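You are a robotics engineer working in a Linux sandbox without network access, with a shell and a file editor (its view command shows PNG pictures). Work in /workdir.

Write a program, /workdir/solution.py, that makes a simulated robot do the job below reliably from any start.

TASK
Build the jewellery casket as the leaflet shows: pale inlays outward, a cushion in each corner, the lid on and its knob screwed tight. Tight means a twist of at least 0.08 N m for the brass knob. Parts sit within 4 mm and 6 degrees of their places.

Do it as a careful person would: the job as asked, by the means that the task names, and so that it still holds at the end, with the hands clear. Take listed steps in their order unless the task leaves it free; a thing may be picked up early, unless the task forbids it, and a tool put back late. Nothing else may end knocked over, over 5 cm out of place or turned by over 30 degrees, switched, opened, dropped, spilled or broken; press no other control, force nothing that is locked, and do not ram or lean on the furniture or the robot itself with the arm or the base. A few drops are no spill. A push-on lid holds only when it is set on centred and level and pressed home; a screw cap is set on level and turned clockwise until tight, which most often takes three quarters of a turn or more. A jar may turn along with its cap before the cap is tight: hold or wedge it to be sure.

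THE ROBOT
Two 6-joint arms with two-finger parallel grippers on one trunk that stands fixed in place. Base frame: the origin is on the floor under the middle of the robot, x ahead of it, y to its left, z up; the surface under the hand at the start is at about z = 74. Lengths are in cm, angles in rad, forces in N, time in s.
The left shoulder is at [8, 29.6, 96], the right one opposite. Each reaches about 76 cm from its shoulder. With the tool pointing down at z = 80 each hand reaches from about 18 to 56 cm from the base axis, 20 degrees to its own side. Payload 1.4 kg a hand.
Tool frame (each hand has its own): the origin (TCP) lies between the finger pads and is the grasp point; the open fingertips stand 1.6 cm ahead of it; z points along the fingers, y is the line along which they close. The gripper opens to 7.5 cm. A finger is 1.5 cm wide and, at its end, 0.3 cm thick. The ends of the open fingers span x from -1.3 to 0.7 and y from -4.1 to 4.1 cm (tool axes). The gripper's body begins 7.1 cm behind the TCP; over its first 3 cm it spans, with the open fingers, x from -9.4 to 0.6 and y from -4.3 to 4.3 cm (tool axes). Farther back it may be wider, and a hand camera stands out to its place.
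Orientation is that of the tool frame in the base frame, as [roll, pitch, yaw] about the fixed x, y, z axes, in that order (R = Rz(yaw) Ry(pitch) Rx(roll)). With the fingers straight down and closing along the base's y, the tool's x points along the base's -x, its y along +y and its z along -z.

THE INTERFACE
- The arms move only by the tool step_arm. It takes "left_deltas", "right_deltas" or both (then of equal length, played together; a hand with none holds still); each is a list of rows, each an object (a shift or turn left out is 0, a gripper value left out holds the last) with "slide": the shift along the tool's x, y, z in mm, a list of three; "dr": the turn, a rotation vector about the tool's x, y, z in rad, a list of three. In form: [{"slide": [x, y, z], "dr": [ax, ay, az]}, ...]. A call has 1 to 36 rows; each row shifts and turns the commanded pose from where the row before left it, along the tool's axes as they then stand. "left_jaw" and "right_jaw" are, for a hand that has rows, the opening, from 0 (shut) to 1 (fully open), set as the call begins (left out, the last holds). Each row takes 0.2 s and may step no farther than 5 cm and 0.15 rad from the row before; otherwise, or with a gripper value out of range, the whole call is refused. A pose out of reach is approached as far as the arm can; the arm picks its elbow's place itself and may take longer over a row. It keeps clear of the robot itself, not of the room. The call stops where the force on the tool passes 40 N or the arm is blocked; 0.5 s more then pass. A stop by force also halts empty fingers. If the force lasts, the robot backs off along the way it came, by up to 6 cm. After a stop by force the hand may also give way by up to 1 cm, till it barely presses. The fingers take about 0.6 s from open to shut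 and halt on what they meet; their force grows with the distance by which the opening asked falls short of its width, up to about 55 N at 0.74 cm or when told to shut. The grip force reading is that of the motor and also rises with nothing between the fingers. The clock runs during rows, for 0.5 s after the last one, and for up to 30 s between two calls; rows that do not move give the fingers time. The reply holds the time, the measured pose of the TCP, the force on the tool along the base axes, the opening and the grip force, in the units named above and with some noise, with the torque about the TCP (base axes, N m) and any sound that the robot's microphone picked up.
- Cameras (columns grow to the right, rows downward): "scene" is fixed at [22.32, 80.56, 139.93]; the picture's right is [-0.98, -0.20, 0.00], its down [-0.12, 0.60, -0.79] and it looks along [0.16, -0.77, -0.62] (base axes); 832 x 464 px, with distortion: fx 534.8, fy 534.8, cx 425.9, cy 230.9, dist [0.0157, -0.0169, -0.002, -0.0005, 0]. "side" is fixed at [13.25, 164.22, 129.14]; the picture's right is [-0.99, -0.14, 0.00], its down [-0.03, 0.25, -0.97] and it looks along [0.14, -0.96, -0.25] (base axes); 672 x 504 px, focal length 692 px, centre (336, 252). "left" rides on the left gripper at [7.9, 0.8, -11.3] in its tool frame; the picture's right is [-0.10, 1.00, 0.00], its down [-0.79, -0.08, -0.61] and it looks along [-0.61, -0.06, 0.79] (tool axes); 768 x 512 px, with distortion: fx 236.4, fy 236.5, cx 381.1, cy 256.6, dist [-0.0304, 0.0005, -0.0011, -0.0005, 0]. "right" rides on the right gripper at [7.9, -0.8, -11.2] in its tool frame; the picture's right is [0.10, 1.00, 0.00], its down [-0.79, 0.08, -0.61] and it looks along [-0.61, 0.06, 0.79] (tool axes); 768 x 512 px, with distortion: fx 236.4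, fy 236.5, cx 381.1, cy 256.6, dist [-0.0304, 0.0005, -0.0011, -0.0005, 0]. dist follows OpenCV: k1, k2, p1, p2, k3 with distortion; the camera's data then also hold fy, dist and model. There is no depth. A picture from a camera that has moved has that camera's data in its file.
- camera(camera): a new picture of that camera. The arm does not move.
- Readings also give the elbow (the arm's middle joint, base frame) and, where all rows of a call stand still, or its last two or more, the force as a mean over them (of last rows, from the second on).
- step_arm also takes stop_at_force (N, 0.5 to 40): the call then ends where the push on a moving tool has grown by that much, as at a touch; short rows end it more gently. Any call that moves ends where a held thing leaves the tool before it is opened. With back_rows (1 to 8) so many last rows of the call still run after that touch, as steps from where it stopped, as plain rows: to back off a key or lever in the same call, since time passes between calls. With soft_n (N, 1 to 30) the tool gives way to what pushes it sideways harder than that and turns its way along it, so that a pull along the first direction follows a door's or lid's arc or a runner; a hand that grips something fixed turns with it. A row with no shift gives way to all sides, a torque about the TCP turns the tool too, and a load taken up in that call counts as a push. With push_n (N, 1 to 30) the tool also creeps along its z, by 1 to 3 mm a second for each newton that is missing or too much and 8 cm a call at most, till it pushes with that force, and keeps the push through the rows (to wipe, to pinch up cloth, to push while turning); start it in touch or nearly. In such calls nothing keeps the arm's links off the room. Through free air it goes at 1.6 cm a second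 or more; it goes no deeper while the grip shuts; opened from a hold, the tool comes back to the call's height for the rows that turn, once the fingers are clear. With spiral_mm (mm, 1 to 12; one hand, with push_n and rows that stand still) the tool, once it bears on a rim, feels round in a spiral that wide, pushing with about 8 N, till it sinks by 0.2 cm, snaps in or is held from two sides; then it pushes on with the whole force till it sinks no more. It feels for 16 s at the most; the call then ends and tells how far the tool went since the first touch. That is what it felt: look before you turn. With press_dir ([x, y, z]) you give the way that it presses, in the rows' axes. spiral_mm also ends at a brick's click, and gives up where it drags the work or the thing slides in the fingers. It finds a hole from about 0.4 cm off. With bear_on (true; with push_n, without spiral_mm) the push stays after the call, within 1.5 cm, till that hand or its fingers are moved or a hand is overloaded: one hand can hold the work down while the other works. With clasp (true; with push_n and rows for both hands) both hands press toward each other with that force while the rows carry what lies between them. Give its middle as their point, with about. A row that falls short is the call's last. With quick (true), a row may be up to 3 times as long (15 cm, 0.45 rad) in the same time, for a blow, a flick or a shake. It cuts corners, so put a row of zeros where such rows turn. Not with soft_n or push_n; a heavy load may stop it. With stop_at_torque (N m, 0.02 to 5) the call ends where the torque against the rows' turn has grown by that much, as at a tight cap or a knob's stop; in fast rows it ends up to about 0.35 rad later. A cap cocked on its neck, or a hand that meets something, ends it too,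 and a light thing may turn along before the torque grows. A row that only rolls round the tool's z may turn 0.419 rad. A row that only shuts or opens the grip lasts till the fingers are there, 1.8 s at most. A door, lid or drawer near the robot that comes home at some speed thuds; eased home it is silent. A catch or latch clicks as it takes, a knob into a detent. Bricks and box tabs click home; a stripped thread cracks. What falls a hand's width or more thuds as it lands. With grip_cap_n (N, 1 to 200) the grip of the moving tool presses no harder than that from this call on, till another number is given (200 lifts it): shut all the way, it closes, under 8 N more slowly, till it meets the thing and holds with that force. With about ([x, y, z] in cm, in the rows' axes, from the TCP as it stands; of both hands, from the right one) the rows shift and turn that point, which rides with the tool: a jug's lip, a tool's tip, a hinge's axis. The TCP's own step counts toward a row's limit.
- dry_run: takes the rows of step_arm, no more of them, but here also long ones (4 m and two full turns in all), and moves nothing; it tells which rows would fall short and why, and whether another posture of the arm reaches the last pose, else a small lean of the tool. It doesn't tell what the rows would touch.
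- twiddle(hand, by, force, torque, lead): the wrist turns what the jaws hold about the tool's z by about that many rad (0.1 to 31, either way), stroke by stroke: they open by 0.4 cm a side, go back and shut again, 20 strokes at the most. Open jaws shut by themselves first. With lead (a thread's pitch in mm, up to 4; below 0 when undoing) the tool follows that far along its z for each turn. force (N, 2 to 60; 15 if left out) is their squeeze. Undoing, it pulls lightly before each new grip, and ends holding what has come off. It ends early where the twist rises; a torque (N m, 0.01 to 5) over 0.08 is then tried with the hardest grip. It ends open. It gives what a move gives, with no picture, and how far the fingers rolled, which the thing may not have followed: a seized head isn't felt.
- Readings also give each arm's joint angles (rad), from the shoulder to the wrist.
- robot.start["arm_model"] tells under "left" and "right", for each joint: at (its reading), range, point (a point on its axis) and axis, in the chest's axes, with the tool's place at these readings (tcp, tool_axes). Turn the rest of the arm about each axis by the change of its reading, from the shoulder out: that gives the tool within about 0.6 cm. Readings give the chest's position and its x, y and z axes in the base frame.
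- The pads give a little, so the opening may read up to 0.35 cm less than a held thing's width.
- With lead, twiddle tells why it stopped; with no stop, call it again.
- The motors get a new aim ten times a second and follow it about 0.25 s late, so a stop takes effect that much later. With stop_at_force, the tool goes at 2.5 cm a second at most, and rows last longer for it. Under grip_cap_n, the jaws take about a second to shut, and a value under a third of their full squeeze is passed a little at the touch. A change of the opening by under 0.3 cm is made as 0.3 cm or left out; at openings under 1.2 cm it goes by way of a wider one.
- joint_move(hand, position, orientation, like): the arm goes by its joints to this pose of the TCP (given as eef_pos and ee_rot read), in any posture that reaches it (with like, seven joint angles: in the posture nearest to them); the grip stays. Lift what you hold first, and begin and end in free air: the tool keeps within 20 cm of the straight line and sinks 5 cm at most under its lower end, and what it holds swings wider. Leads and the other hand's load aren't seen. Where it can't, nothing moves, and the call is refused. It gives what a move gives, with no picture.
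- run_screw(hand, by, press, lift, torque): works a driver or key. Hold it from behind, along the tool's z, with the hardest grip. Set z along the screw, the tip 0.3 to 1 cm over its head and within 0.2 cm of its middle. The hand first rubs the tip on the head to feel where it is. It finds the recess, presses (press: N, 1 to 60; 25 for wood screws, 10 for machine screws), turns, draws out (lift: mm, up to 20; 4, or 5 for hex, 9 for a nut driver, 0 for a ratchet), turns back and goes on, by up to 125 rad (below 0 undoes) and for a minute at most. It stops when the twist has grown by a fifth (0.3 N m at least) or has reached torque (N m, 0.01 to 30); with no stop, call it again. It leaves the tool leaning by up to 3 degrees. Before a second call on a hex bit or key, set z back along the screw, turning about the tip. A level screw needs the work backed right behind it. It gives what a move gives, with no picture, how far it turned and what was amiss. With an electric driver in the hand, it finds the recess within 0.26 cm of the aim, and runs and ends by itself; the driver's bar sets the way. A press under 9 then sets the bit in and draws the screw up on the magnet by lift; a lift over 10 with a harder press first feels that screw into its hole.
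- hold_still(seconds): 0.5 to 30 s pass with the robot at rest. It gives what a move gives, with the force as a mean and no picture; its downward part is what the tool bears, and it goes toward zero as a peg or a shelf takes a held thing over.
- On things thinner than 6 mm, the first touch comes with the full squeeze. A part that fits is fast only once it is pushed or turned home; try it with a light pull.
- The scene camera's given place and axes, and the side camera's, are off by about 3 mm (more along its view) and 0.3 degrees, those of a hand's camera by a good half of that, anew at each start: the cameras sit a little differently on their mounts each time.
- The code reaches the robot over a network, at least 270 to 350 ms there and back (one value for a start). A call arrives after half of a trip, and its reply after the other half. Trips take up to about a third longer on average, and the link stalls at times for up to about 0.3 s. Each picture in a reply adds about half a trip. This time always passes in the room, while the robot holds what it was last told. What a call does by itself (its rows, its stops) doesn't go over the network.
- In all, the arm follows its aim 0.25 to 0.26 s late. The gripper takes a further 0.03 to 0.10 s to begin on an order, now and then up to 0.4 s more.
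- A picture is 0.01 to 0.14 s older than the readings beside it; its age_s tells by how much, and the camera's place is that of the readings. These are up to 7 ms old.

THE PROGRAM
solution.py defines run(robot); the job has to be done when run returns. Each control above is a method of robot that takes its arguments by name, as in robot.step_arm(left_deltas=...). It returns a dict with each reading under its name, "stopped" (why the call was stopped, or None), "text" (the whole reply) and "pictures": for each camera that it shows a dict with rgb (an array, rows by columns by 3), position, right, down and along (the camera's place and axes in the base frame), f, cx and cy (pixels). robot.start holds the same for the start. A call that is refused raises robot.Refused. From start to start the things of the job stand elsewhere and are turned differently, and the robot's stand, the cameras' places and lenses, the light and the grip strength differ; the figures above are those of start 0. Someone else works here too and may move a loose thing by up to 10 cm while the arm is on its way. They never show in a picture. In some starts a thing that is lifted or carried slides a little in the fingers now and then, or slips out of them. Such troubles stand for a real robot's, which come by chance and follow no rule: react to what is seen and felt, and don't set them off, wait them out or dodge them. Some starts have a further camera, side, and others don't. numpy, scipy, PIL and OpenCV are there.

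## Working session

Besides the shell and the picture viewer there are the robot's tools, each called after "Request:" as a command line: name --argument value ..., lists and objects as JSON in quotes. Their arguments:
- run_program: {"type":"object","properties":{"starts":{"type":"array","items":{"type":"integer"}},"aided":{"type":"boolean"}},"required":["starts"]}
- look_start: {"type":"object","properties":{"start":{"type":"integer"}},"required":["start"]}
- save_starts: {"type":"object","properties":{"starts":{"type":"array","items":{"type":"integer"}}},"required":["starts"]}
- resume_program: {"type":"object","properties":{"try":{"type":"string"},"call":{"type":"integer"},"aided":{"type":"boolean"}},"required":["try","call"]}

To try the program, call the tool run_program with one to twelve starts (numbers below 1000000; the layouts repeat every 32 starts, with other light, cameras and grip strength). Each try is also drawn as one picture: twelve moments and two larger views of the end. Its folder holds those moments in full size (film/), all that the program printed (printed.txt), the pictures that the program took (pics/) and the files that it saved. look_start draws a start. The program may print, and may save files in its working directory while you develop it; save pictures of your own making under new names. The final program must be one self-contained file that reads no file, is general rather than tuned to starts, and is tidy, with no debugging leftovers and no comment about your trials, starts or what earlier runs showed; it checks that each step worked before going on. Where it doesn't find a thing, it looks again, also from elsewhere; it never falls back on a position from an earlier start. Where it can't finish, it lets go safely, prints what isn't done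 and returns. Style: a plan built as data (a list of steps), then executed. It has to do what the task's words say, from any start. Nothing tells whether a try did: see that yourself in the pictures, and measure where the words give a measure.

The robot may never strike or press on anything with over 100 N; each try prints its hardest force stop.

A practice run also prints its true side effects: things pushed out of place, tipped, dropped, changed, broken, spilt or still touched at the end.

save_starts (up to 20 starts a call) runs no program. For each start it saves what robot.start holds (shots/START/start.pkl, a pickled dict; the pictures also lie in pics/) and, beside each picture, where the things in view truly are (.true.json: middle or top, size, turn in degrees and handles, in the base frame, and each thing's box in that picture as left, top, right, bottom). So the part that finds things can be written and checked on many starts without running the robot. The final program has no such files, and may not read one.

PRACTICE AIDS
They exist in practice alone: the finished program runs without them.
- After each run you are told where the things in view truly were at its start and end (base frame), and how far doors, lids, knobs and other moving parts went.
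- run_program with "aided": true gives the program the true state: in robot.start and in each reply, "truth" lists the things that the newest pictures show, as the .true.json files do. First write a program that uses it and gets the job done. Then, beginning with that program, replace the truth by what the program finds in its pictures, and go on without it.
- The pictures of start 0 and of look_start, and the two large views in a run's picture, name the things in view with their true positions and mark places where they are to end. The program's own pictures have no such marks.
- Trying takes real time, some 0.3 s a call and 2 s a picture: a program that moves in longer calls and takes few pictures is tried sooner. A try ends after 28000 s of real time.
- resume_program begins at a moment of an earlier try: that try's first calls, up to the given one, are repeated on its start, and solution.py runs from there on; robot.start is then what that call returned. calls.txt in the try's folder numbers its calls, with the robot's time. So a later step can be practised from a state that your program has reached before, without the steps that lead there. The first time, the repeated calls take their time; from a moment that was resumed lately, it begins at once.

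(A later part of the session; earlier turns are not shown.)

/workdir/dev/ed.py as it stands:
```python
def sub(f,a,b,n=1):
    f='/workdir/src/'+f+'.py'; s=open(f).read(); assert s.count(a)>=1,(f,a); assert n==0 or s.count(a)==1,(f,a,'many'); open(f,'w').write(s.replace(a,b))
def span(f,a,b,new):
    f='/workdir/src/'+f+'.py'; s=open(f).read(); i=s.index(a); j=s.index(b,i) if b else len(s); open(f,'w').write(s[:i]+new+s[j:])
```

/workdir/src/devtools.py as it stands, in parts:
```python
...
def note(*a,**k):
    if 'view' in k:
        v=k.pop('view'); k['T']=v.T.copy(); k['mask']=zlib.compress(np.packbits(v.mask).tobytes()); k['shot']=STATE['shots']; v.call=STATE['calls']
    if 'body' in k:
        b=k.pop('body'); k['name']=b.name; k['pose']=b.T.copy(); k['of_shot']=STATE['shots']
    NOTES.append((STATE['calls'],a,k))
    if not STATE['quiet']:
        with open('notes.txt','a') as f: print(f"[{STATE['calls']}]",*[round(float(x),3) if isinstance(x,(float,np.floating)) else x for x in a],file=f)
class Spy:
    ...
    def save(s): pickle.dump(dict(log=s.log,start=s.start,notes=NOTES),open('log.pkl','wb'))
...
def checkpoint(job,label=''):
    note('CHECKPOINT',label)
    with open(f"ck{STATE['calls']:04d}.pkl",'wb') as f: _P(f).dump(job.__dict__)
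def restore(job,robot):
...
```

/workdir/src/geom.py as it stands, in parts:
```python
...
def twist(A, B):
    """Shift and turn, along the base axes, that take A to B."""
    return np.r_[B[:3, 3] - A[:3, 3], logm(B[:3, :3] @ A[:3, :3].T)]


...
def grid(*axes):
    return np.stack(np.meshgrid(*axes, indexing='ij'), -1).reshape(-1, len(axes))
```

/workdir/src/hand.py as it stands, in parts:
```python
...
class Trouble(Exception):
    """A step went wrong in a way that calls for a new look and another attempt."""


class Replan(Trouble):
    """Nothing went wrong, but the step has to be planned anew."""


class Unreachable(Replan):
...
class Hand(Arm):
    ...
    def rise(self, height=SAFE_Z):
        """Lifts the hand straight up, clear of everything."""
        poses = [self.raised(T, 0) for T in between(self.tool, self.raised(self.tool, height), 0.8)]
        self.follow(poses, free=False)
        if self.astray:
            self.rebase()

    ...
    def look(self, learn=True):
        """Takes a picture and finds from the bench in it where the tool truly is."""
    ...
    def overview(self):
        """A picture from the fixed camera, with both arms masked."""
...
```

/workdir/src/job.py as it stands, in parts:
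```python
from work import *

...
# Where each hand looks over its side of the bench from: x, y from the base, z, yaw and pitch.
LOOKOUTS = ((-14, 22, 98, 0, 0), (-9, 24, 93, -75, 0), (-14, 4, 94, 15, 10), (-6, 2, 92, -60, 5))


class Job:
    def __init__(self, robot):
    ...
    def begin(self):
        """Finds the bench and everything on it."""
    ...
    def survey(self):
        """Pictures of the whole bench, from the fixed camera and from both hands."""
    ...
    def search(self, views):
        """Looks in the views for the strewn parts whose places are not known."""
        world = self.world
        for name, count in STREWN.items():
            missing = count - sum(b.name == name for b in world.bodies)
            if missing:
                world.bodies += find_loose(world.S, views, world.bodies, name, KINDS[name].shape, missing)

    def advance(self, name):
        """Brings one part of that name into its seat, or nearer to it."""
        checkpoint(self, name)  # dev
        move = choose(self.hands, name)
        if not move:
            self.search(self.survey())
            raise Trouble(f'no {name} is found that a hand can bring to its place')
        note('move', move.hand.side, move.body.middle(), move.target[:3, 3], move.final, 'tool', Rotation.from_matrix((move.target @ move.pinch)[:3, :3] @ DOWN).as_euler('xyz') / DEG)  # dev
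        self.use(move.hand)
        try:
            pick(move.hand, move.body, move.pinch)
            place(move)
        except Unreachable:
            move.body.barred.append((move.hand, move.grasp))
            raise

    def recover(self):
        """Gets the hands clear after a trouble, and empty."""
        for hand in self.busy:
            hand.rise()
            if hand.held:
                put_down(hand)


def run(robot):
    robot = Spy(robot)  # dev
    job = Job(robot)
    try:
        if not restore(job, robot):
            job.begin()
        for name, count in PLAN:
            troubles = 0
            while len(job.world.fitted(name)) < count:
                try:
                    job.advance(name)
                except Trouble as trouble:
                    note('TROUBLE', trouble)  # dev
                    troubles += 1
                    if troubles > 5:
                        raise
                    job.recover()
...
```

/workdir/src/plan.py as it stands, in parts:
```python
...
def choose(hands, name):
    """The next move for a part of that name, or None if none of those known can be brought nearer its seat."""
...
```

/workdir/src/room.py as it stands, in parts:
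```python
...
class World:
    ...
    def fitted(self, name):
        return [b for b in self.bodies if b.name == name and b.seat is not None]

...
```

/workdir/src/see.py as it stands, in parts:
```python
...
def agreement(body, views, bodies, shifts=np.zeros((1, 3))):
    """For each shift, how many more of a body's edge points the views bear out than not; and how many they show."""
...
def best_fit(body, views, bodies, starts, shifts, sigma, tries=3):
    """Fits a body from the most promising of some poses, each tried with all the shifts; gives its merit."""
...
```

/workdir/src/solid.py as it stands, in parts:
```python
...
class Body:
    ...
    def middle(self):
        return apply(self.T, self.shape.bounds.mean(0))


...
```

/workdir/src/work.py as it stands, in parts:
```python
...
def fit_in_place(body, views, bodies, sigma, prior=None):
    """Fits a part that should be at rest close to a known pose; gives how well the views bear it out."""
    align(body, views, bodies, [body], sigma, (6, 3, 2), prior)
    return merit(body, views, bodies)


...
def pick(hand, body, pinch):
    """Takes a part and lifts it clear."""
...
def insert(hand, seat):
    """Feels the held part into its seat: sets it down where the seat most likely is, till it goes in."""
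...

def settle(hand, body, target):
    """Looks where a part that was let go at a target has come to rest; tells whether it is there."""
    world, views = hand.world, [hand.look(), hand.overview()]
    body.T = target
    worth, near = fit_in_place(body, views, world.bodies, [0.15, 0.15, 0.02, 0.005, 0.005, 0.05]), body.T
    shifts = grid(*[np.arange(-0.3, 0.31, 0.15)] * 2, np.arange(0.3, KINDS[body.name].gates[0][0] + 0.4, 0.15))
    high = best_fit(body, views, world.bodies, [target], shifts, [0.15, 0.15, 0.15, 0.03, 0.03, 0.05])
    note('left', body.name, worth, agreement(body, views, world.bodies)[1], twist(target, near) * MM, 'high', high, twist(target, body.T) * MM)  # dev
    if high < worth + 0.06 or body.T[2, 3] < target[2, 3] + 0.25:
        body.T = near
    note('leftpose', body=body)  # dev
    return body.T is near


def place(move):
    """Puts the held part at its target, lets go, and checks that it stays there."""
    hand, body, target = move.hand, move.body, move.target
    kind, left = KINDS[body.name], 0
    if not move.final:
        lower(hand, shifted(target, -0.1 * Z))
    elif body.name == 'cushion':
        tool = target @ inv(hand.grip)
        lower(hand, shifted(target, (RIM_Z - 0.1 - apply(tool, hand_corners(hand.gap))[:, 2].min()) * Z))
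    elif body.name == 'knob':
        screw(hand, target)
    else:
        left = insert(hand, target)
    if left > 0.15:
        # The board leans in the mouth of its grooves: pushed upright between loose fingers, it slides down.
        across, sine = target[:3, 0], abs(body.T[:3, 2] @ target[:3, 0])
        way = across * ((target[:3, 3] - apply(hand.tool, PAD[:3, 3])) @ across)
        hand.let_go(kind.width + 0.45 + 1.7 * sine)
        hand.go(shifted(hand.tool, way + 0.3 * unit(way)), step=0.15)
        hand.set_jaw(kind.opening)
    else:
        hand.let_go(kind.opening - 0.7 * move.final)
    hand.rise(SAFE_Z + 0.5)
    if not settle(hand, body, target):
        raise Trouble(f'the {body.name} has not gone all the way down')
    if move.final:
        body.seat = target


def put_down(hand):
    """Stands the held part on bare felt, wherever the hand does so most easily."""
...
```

```bash
cd /workdir; cat src/geom.py src/solid.py; cat dev/ed.py dev/sum.py dev/nt.sh dev/show.py dev/pk.py
```

```text
import numpy as np
from scipy.spatial.transform import Rotation
from devtools import *  # dev

# ---------------------------------------------------------------- geometry

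X, Y, Z = np.eye(3)
DOWN = np.diag([-1., 1., -1.])
DEG = np.pi / 180


def expm(v):
    return Rotation.from_rotvec(v).as_matrix()


def logm(R):
    return Rotation.from_matrix(R).as_rotvec()


def rx(a):
    c, s = np.cos(a), np.sin(a)
    return np.array([[1, 0, 0], [0, c, -s], [0, s, c]])


def ry(a):
    c, s = np.cos(a), np.sin(a)
    return np.array([[c, 0, s], [0, 1, 0], [-s, 0, c]])


def rz(a):
    c, s = np.cos(a), np.sin(a)
    return np.array([[c, -s, 0], [s, c, 0], [0, 0, 1]])


def frame(p=(0, 0, 0), R=None):
    T = np.eye(4)
    T[:3, 3] = p
    if R is not None:
        T[:3, :3] = R
    return T


def inv(T):
    return frame(-T[:3, :3].T @ T[:3, 3], T[:3, :3].T)


def apply(T, P):
    return np.asarray(P, float) @ T[:3, :3].T + T[:3, 3]


def moved(T, x):
    """T shifted by x[:3] and turned by x[3:] along its own axes."""
    return T @ frame(x[:3], expm(x[3:]))


def shifted(T, d):
    """T shifted along the base axes."""
    return frame(T[:3, 3] + d, T[:3, :3])


def twisted(T, x):
    """T shifted by x[:3] and turned by x[3:] along the base axes."""
    return frame(T[:3, 3] + x[:3], expm(x[3:]) @ T[:3, :3])


def twist(A, B):
    """Shift and turn, along the base axes, that take A to B."""
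    return np.r_[B[:3, 3] - A[:3, 3], logm(B[:3, :3] @ A[:3, :3].T)]


def apart(A, B):
    """Distance and angle between two frames."""
    x = twist(A, B)
    return np.linalg.norm(x[:3]), np.linalg.norm(x[3:])


def between(A, B, step=1.5, turn=0.1):
    """Frames along the straight way from A (left out) to B."""
    x = twist(A, B)
    n = int(max(1, np.ceil(np.linalg.norm(x[:3]) / step), np.ceil(np.linalg.norm(x[3:]) / turn)))
    return [twisted(A, x * i / n) for i in range(1, n + 1)]


def downward(yaw=0., pitch=0., roll=0.):
    """Tool axes with the fingers down, then leant ahead (pitch), to the left (roll) and yawed."""
    return rz(yaw) @ ry(-pitch) @ rx(roll) @ DOWN


def heading(T):
    return np.arctan2(T[1, 0], T[0, 0])


def wrapped(a):
    return (a + np.pi) % (2 * np.pi) - np.pi


def unit(v):
    return v / (np.linalg.norm(v, axis=-1, keepdims=True) + 1e-12)


def grid(*axes):
    return np.stack(np.meshgrid(*axes, indexing='ij'), -1).reshape(-1, len(axes))
from geom import *

# ---------------------------------------------------------------- solids made of boxes

AIR, TABLE, BEECH, FELT, WALNUT, VELVET, MAPLE, BRASS, PAPER, STEEL, UNKNOWN = range(11)
COLOURS = np.array([(1, 1, 1), (215, 185, 125), (215, 170, 105), (75, 110, 75), (115, 72, 42),
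                    (145, 45, 52), (220, 190, 125), (190, 150, 50), (215, 200, 180), (70, 70, 72),
                    (190, 170, 150)], float)


def box(x, y, z, material=AIR):
    """Each extent is a half width about zero or a pair of bounds."""
    spans = np.array([(-a, a) if np.isscalar(a) else sorted(a) for a in (x, y, z)], float)
    return spans[:, 0], spans[:, 1], material


def cut(solid, *voids):
    """The boxes that are left of a box once the voids are taken out of it."""
    boxes = [solid]
    for void_lo, void_hi, _ in voids:
        left = []
        for lo, hi, material in boxes:
            if (np.minimum(hi, void_hi) - np.maximum(lo, void_lo) <= 1e-6).any():
                left.append((lo, hi, material))
                continue
            for a in (2, 0, 1):
                axis = np.arange(3) == a
                if void_lo[a] > lo[a] + 1e-6:
                    left.append((lo, np.where(axis, void_lo, hi), material))
                    lo = np.where(axis, void_lo, lo)
                if void_hi[a] < hi[a] - 1e-6:
                    left.append((np.where(axis, void_hi, lo), hi, material))
                    hi = np.where(axis, void_hi, hi)
        boxes = left
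    return boxes


def turned(profile, squareness=2.):
    """Points on rings (radius, height) about z; they are circles, or rounded squares if squarer."""
    way = np.stack([f(np.arange(40) * np.pi / 20) for f in (np.cos, np.sin)], 1)
    way /= np.linalg.norm(way, squareness, axis=1)[:, None]
    return np.vstack([np.c_[radius * way, np.full(40, z)] for radius, z in profile])


class Shape:
    """A union of boxes, with sample points (P) and directions (D) along its edges.

    A round thing also has skins: points on its convex pieces, whose outline is what pictures show of it.
    """

    def __init__(self, boxes, spacing=0.5, skins=()):
        self.skins = skins
        self.lo, self.hi, self.mat = (np.array(column) for column in zip(*boxes))
        self.bounds, self.volume = np.array([self.lo.min(0), self.hi.max(0)]), (self.hi - self.lo).prod(1).sum()
        points, axes = [], []
        for lo, size in zip(self.lo, self.hi - self.lo):
            for a in np.flatnonzero((size > 0.12) & (size < 100)):
                n = int(max(1, round(min(size[a] / spacing, 1.7 * (size[a] / spacing) ** 0.75))))
                points.append(lo + size * np.roll(grid((np.arange(n) + 0.5) / n, (0, 1), (0, 1)), a, 1))
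                axes += [a] * 4 * n
        P, A, E = np.vstack(points), np.array(axes), np.eye(3)
        around = np.sort([self.material(P + 0.02 * (u * E[(A + 1) % 3] + v * E[(A + 2) % 3]))
                          for u in (-1, 1) for v in (-1, 1)], 0)
        air = (around == AIR).sum(0)
        keep = np.flatnonzero((air == 1) | (air == 3) | ((air == 2) & (around[2] != around[3])))
        keep = keep[np.unique(np.round(2 * P[keep] / spacing + 0.13), axis=0, return_index=True)[1]]
        self.P, self.D = (np.vstack(skins), None) if skins else (P[keep], E[A[keep]])

    def material(self, P):
        inside = ((P[:, None] > self.lo) & (P[:, None] < self.hi)).all(2)
        return np.where(inside.any(1), self.mat[::-1][inside[:, ::-1].argmax(1)], AIR)

    def cast(self, origin, rays):
        """The rays that hit, with the length, material and face axis of each hit."""
        k = 1 / np.where(np.abs(rays) < 1e-9, 1e-9, rays).T
        a, b = (self.bounds - origin)[:, :, None] * k
        near = np.flatnonzero(np.minimum(a, b).max(0) < np.maximum(a, b).min(0))
        k = k[:, near]
        best, mat, axis = np.full(len(near), np.inf), np.zeros(len(near), int), np.zeros(len(near), int)
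        for lo, hi, material in zip(self.lo - origin, self.hi - origin, self.mat) if len(near) else ():
            a, b = lo[:, None] * k, hi[:, None] * k
            enter = np.minimum(a, b)
            t = enter.max(0)
            hit = np.flatnonzero((t < np.maximum(a, b).min(0)) & (t > 0) & (t < best + 1e-4))
            best[hit], mat[hit], axis[hit] = t[hit], material, enter[:, hit].argmax(0)
        ok = np.isfinite(best)
        return near[ok], best[ok], mat[ok], axis[ok]


class Body:
    """A named shape at a pose T in the base frame; a firm one may serve as a landmark."""

    def __init__(self, name, shape, T, firm=False):
        self.name, self.shape, self.T, self.firm = name, shape, T, firm
        self.seat, self.barred, self.merit, self.margin = None, [], 0, 0

    def middle(self):
        return apply(self.T, self.shape.bounds.mean(0))


def cast(bodies, origin, rays):
    """For each ray: length to the first hit, its material, the body's number and the normal."""
    n = len(rays)
    length, mat, who, normal = np.full(n, 1e4), np.full(n, UNKNOWN), np.full(n, -1), np.zeros((n, 3))
    for j, body in enumerate(bodies):
        R = body.T[:3, :3]
        local = rays @ R
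        hits = body.shape.cast((origin - body.T[:3, 3]) @ R, local)
        nearer = hits[1] < length[hits[0]]
        i, t, material, axis = (column[nearer] for column in hits)
        length[i], mat[i], who[i] = t, material, j
        normal[i] = -np.sign(local[i, axis])[:, None] * R.T[axis]
    return length, mat, who, normal
def sub(f,a,b,n=1):
    f='/workdir/src/'+f+'.py'; s=open(f).read(); assert s.count(a)>=1,(f,a); assert n==0 or s.count(a)==1,(f,a,'many'); open(f,'w').write(s.replace(a,b))
def span(f,a,b,new):
    f='/workdir/src/'+f+'.py'; s=open(f).read(); i=s.index(a); j=s.index(b,i) if b else len(s); open(f,'w').write(s[:i]+new+s[j:])
"""sum.py run : one line per start: per part  name lean pecks(left) ; troubles"""
import sys,glob,re
for d in sorted(glob.glob(f'/workdir/runs/{sys.argv[1]}_start*'),key=lambda d:int(d.split('start')[-1])):
    s=int(d.split('start')[-1]); out=f'{s}(L{s%32}):'; n=0
    try: lines=open(d+'/notes.txt').read().split('\n')
    except: continue
    for l in lines:
        m=re.match(r'\[(\d+)\] (\S+) ?(.*)',l)
        if not m: continue
        c,k,r=m.groups()
        if k=='CHECKPOINT': name=''.join(w[0] for w in r.split()).upper() if ' ' in r else r[0]; n=0; ck=c; lean=''
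        if k=='move': side=r[0]+('' if 'True' in r else '*')
        if k=='insert': x=float(r.split('lean')[1].split()[0]); lean=f'~{x:.0f}' if x else ''
        if k=='landed': n+=1
        if k=='left': out+=f' {name}{side}{n if n else ""}{lean}'
        if k in('TROUBLE','CRASH','GIVEUP','DONE','EVENT'): out+=f'\n    [{ck}-{c}] {k} {name}{side}{n}{lean}: {r[-200:]} |'
    print(out)
#!/bin/bash
# nt.sh run [from] [to] : notes without the routine lines
awk -v a=${2:-0} -v b=${3:-99999} '{c=$1; gsub(/[][]/,"",c)} /^\[[0-9]+\] /{n=c+0} n>=a && n<=b' /workdir/runs/$1/notes.txt | grep -E '^\[[0-9]+\] ' | grep -vE "${V:-follow|look |candidate|choose|slipped}" | sed -E 's/ +/ /g; s/\[ /[/g; s/ \]/]/g' | cut -c1-${W:-170}
"""show.py run call[:cm] ... : crops about the body noted at these calls, with its fitted edges."""
from data import *
from plan import KINDS
def shown(L,call,cm=9,W=330,which=-1,edges=True):
    c,a,k=[n for n in L['notes'] if n[0]==call and 'pose' in n[2]][which]
    v=[v for v in L['views'] if v.k['shot']==k['of_shot']][0]; b=Body(k['name'],KINDS[k['name']].shape,k['pose']); P=b.middle()
    im=crop(v,P,cm,W,.6); C=apply(inv(v.T),P); s=W/(cm*v.f[0]/C[2]); c0=v.project(P); im2=im.copy()
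    for p in v.project(visible_edges(v,[b,Body('g',Shape([box(300,300,(0,70),TABLE)]),np.eye(4))],[b],.3)[0]): cv2.circle(im2,tuple(np.round(((p-c0)*s+W/2)*16).astype(int)),14,(255,255,0),-1,cv2.LINE_AA,4)
    cv2.putText(im,f'{call} {a[0]}',(3,14),0,.5,(255,255,255)); return im,im2
if __name__=='__main__':
    want=[[float(x) for x in a.split(':')] for a in sys.argv[2:]]; L=load_run(sys.argv[1],lambda c:any(-3<c-w[0]<=0 for w in want))
    ims=[shown(L,int(w[0]),*w[1:2]) for w in want]; out=[]
    for i in range(0,len(ims),4):
        g=ims[i:i+4]; pad=[g[0][0]*0]*(4-len(g))*(len(ims)>4); out+=[x[0] for x in g]+pad+[x[1] for x in g]+pad
    tile(out,min(4,len(ims)))
"""pk.py run kind : per insertion, the landings (mm) in tool-aligned axes"""
from data import *
import glob
def inserts(d):
    L=pickle.load(open(d+'/log.pkl','rb')); out=[]; cur=None; T=None
    for c,a,k in L['notes']:
        if a[0]=='move': side=a[1]; tool=a[-1]; seat=a[3]
        if a[0]=='look': T=k['T']
        if a[0]=='insert': cur=dict(c=c,name=a[1],side=side,tool=tool,q=a[5],land=[],ok=False,seat=seat); out.append(cur)
        if a[0]=='landed' and len(a)>4: cur['land'].append((c,a[2],a[4],a[6])); cur['pose']=k['pose']; cur['T']=T
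        if a[0]=='sunk' and a[2]<1.5: cur['ok']=True; cur['sunk']=a[3]
    return out
if __name__=='__main__':
  for d in sorted(sum([glob.glob(f'/workdir/runs/{r}_start*') for r in sys.argv[1].split(',')],[])):
    for I in inserts(d):
        if I['name']!=sys.argv[2] or not I['land']: continue
        R=I['pose'][:3,:3]; ax=unit((I['T'][:3,3]-I['pose'][:3,3])*(1,1,0)); M=np.array([ax,np.cross(Z,ax)])@R[:,:2]
        E=np.array([l[2] for l in I['land']]); W=np.array([l[1] for l in I['land']])
        print(d.split('/')[-1][1:].replace('start',''),I['c'],I['side'][0],'pitch',round(I['tool'][1]),'yaw',round(I['tool'][2]),'n',len(E),'OK' if I['ok'] else '--','last(cam,side)',(M@E[-1,:2]).round(1),'sunk',(M@I['sunk'][:2]).round(1) if I['ok'] else '','scat',(E[:,:2]-W[:,:2]).std(0).round(1),'z',np.median(E[:,2]).round(1),'yaw',np.median(E[:,5]).round(1))
```

```bash
cd /workdir/dev && cat > /tmp/e1.py <<'EOF'
from ed import *
span('work','def settle(','def place(','''def settle(hand, body, target):
    """Looks where a part that was let go at a target has come to rest; tells whether it is there."""
    world, views = hand.world, [hand.look(), hand.overview()]
    body.T = target
    worth, near = fit_in_place(body, views, world.bodies, [0.15, 0.15, 0.02, 0.005, 0.005, 0.05]), body.T
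    score, count = agreement(body, views, world.bodies)
    shifts = grid(*[np.arange(-0.3, 0.31, 0.15)] * 2, np.arange(0.3, KINDS[body.name].gates[0][0] + 0.4, 0.15))
    best_fit(body, views, world.bodies, [target], shifts, [0.15, 0.15, 0.15, 0.03, 0.03, 0.05])
    gain = agreement(body, views, world.bodies)[0][0] - score[0]
    note('left', body.name, worth, count, twist(target, near) * MM, 'gain', gain, twist(target, body.T) * MM)  # dev
    if gain < 8 + 90 * max(worth, 0) or body.T[2, 3] < target[2, 3] + 0.25:
        body.T = near
    note('leftpose', body=body)  # dev
    return body.T is near


''')
span('job','    def advance(',None,'''    def advance(self, name):
        """Brings one part of that name into its seat, or nearer to it."""
        checkpoint(self, name)  # dev
        move = choose(self.hands, name)
        if not move:
            self.search(self.survey())
            raise Trouble(f'no {name} is found that a hand can bring to its place')
        note('move', move.hand.side, move.body.middle(), move.target[:3, 3], move.final, 'tool', Rotation.from_matrix((move.target @ move.pinch)[:3, :3] @ DOWN).as_euler('xyz') / DEG)  # dev
        self.use(move.hand)
        try:
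            pick(move.hand, move.body, move.pinch)
            place(move)
        except Unreachable:
            move.body.barred.append((move.hand, move.grasp))
            raise

    def recover(self):
        """Gets the hands clear after a trouble, and empty."""
        for hand in self.busy:
            hand.rise()
            if hand.held:
                put_down(hand)

    def fit(self, name, count):
        """Works till so many parts of that name are in their seats, starting afresh after each trouble."""
        patience, troubled = PATIENCE, False
        while len(self.world.fitted(name)) < count:
            try:
                if troubled:
                    self.recover()
                troubled = False
                self.advance(name)
                patience -= 0.2
            except Trouble as trouble:
                note('TROUBLE', trouble)  # dev
                patience, troubled = patience - trouble.weight, True
                if patience < 0:
                    raise

    def withdraw(self):
        """Sets down whatever is still held, and takes the hands away from the work."""
        for action in self.recover, self.recover, lambda: self.use(None):
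            with suppress(Trouble, self.robot.Refused):
                action()


def run(robot):
    robot = Spy(robot)  # dev
    job, steps = Job(robot), list(PLAN)
    try:
        if restore(job, robot): job.begin = lambda: None  # dev
        job.begin()
        while steps:
            job.fit(*steps[0])
            steps.pop(0)
        note('DONE')  # dev
    except (Trouble, robot.Refused) as trouble:
        note('GIVEUP', trouble)  # dev
        print(f'Stopped, since {trouble}. Not done:', ', '.join(name for name, _ in steps))
    except Exception:  # dev
        import traceback; note('CRASH', traceback.format_exc().replace('\\n', ' | ')[-700:])  # dev
    finally:
        job.withdraw()
        robot.save()  # dev
''')
sub('job','from work import *','from contextlib import suppress\nfrom work import *')
sub('job','''(-6, 2, 92, -60, 5))
''','''(-6, 2, 92, -60, 5))
# How much trouble one step may take before the job is given up.
PATIENCE = 8
''')
sub('hand','''calls for a new look and another attempt."""
''','''calls for a new look and another attempt."""
    weight = 1
''')
sub('hand','''planned anew."""
''','''planned anew."""
    weight = 0.25
''')
EOF
python /tmp/e1.py; cd ..; cat > solution.py <<'EOF'
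import sys; sys.path.insert(0,'/workdir/src'); from job import *
EXTRA[:]=[4,9]
EOF
python -c "import solution" && echo ok
```

```text
okTraceback (most recent call last):
  File "/tmp/e1.py", line 1, in <module>
    from ed import *
ModuleNotFoundError: No module named 'ed'
```

```bash
cd /workdir/dev && PYTHONPATH=. python /tmp/e1.py; cd ..; python -c "import solution" && echo ok; tail -30 src/job.py | head -8
```

```text
ok
                note('TROUBLE', trouble)  # dev
                patience, troubled = patience - trouble.weight, True
                if patience < 0:
                    raise

    def withdraw(self):
        """Sets down whatever is still held, and takes the hands away from the work."""
        for action in self.recover, self.recover, lambda: self.use(None):
```

```bash
cd /workdir/dev && python -c "
from ed import *
sub('job','if restore(job, robot): job.begin = lambda: None  # dev','if restore(job, robot): Job.begin = lambda self: None  # dev')"; cd ..; python -c "import solution" && echo ok
```

```text
ok
```

Request:
resume_program --try "024_start26" --call 921

```text
start 26: the program ran to its end; ended at 2384 s after 511 calls; force stops 0; side effects: none; picture: runs/027_start26/film.png
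truly, at the start (base frame, cm): corner post middle [25.6, 6.7, 78.2], turned 39.0 degrees; corner post middle [24.5, 16.6, 78.2], turned -55.0 degrees; corner post middle [39.3, 20.0, 78.2], turned 176.0 degrees; corner post middle [40.6, -33.1, 77.1], turned -20.0 degrees; long side panel middle [53.4, 29.5, 77.6], turned -90.0 degrees; long side panel middle [49.1, 29.5, 77.6], turned -90.0 degrees; short end panel middle [44.8, 29.5, 77.6], turned -90.0 degrees; short end panel middle [40.5, 29.5, 77.6], turned -90.0 degrees; long divider middle [36.2, 29.5, 76.8], turned -90.0 degrees; cross divider middle [31.9, 29.5, 76.8], turned -90.0 degrees; cross divider middle [27.6, 29.5, 76.8], turned -90.0 degrees; red velvet cushion middle [36.3, -16.0, 76.5], turned -90.0 degrees; red velvet cushion middle [36.3, -24.5, 76.5], turned -90.0 degrees; red velvet cushion middle [27.5, -33.0, 76.2], turned 119.0 degrees; red velvet cushion middle [29.5, -17.9, 76.5], turned -149.0 degrees; casket lid middle [48.7, -20.0, 77.5], turned -90.0 degrees
truly, at the end (base frame, cm): corner post middle [39.4, 13.3, 78.7], turned 89.0 degrees; corner post middle [50.8, 13.1, 78.7], turned -1.0 degrees; corner post middle [39.3, -3.0, 78.6], turned 179.0 degrees; corner post middle [50.6, -3.1, 78.6], turned -91.0 degrees; long side panel middle [50.7, 4.9, 79.2], turned 89.0 degrees; long side panel middle [39.3, 5.2, 79.2], turned -91.0 degrees; short end panel middle [44.8, -3.1, 79.2], turned -1.0 degrees; short end panel middle [45.1, 13.2, 79.2], turned 179.0 degrees; casket lid middle [43.3, 4.5, 82.6], turned -111.0 degrees; brass knob middle [43.4, 4.5, 84.3], turned -165.0 degrees
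Stopped, since no knob is found that a hand can bring to its place. Not done: knob
```

```bash
cd /workdir; V='follow|look |candidate|choose|slipped|jaw|nudged|held' dev/nt.sh 027_start26 | head -120
```

```text
[921] CHECKPOINT knob
[921] move left [22.9 22.46 75.28] [45.37 5.11 82.36] True tool [0. 0. 59.94]
[927] inspect knob True 0.351 0 63 [-0.5 -0.3 0. 0. 0. 0.]
[930] inspect knob True 0.298 0 64 [-0.8 -1.5 0. 0. 0. 0.]
[941] scene 0.94
[945] scene 0.92
[948] scene 0.92
[948] aim lid [0.26 0.1] 0.0
[952] landed [0.22 -0.79 4.99 0.63 0.07 -0.18]
[956] stroke 0 [2.38, 2.38, 2.38] [16.11 16.97] 10.9 0.1
[961] open 3.4 0.336 lid [-0.31 0.38 0.1 0.05 0.02 -0.85]
[965] stroke 120 [2.41, 2.41, 2.41] [14.04 18.97] 6.1 0.1
[970] open 4.0 0.382 lid [0.29 -0.15 0.12 0.05 -0. -1.38]
[974] stroke 240 [2.42, 2.39, 2.39] [14.5 14.21] 10.8 0.12
[979] open 3.7 0.372 lid [0.24 0.47 0.14 0.05 -0.03 -1.45]
[983] stroke 360 [2.42, 2.41, 2.41] [12.3 11.89] 5.7 0.1
[988] open 3.0 0.38 lid [0.04 0.32 0.15 0.04 -0.05 -1.27]
[992] stroke 480 [2.39, 2.39, 2.39] [10.81 15.59] 10.8 0.09
[997] open 3.3 0.382 lid [0.23 0.6 0.16 0.05 -0.06 -1.45]
[1001] stroke 600 [2.41, 2.41, 2.41] [14.49 11.9] 6.1 0.09
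[1006] open 3.0 0.38 lid [0.05 0.5 0.17 0.05 -0.09 -1.36]
[1010] stroke 720 [2.39, 2.39, 2.39] [9.18 13.16] 11.0 0.1
[1015] open 2.7 0.335 lid [0.26 0. 0.18 0.06 -0.1 -1.53]
[1019] stroke 840 [2.39, 2.39, 2.39] [8.17 11.16] 11.5 0.09
[1024] open 2.3 0.365 lid [0.18 0.25 0.19 0.06 -0.11 -1.53]
[1028] stroke 960 [2.39, 2.39, 2.39] [7.25 14.01] 11.1 0.07
[1033] open 1.7 0.377 lid [0.17 -0.01 0.19 0.07 -0.12 -1.52]
[1037] stroke 1080 [2.39, 2.39, 2.39] [10.81 10.03] 6.4 0.11
[1042] open 1.7 0.351 lid [0.49 0.06 0.2 0.08 -0.13 -1.26]
[1046] stroke 1200 [2.38, 2.38, 2.38] [9.06 9.65] 13.3 0.1
[1051] open 1.6 0.347 lid [0.23 0.13 0.21 0.08 -0.14 -1.56]
[1055] stroke 1320 [2.39, 2.39, 2.39] [9.38 6.86] 13.8 0.11
[1060] open 1.0 0.362 lid [0.24 0.03 0.21 0.09 -0.14 -1.6]
[1064] stroke 1440 [2.39, 2.39, 2.39] [7.36 7.89] 13.5 0.1
[1069] open 1.3 0.35 lid [0.19 0.25 0.22 0.09 -0.15 -1.51]
[1073] stroke 1560 [2.38, 2.38, 2.38] [9. 8.9] 13.1 0.1
[1078] open 0.7 0.357 lid [0.18 0.03 0.23 0.1 -0.16 -1.55]
[1082] stroke 1680 [2.39, 2.39, 2.39] [8.77 9.88] 6.4 0.07
[1087] open 0.3 0.366 lid [0.39 0.12 0.23 0.11 -0.16 -1.47]
[1091] stroke 1800 [2.39, 2.39, 2.39] [6.84 5.27] 11.1 0.1
[1096] open 0.3 0.36 lid [0.26 0.43 0.24 0.12 -0.17 -1.61]
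[1100] stroke 1920 [2.39, 2.39, 2.39] [5.68 4.53] 5.9 0.14
[1105] open 0.6 0.354 lid [0.63 0.35 0.25 0.13 -0.18 -1.35]
[1109] stroke 2040 [2.39, 2.39, 2.39] [4.35 11.96] 13.6 0.19
[1114] open 0.3 0.371 lid [0.31 0.66 0.25 0.13 -0.18 -1.63]
[1118] stroke 2160 [2.37, 2.39, 2.39] [19.47 21.46] 11.0 0.29
[1123] open 0.0 0.379 lid [0.26 0.31 0.26 0.14 -0.19 -1.69]
[1127] stroke 2280 [2.38, 2.39, 2.39] [27.61 26.79] 14.0 0.37
[1132] open 0.0 0.388 lid [0.38 0.26 0.26 0.14 -0.19 -1.71]
[1136] stroke 2400 [2.38, 2.39, 2.39] [22.2 30.98] 14.7 0.34
[1141] open 0.0 0.37 lid [0.42 0.16 0.26 0.15 -0.19 -1.74]
[1145] stroke 2520 [2.38, 2.39, 2.39] [26.1 24.49] 14.5 0.34
[1150] open -0.3 0.377 lid [0.27 0.16 0.27 0.16 -0.2 -1.76]
[1154] stroke 2640 [2.38, 2.39, 2.39] [26.28 28.94] 14.2 0.37
[1159] open -0.3 0.392 lid [0.3 0.2 0.27 0.17 -0.2 -1.8]
[1163] stroke 2760 [2.38, 2.39, 2.39] [19.83 24.48] 11.9 0.29
[1168] open 1.0 0.374 lid [0.86 0.64 0.28 0.18 -0.21 -2.44]
[1172] stroke 2880 [2.38, 2.39, 2.39] [17.65 20.27] 12.4 0.31
[1177] open -0.3 0.369 lid [-0.13 0.11 0.3 0.16 -0.25 -2.44]
[1181] stroke 3000 [2.38, 2.39, 2.39] [8.2 14.08] 11.0 0.3
[1186] open -0.3 0.378 lid [0.19 0.11 0.31 0.17 -0.25 -1.92]
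[1190] stroke 3120 [2.38, 2.39, 2.39] [22.4 26.32] 13.8 0.4
[1195] open 1.6 0.37 lid [0.47 0.42 0.34 0.14 -0.3 -4.63]
[1199] stroke 3240 [2.37, 2.39, 2.39] [17.21 21.04] 12.6 0.31
[1204] open 1.3 0.371 lid [0.45 0.59 0.37 0.1 -0.35 -4.4]
[1208] stroke 3360 [2.37, 2.39, 2.39] [12.91 22.6] 12.9 0.36
[1213] open 1.3 0.366 lid [0.42 0.66 0.4 0.06 -0.39 -4.46]
[1219] CHECKPOINT knob
[1222] scene 0.9
[1248] TROUBLE no knob is found that a hand can bring to its place
[1249] CHECKPOINT knob
[1252] scene 0.9
[1278] TROUBLE no knob is found that a hand can bring to its place
[1279] CHECKPOINT knob
[1282] scene 0.91
[1308] TROUBLE no knob is found that a hand can bring to its place
[1309] CHECKPOINT knob
[1312] scene 0.9
[1338] TROUBLE no knob is found that a hand can bring to its place
[1339] CHECKPOINT knob
[1342] scene 0.91
[1368] TROUBLE no knob is found that a hand can bring to its place
[1369] CHECKPOINT knob
[1372] scene 0.91
[1398] TROUBLE no knob is found that a hand can bring to its place
[1399] CHECKPOINT knob
[1402] scene 0.91
[1428] TROUBLE no knob is found that a hand can bring to its place
[1428] GIVEUP no knob is found that a hand can bring to its place
```

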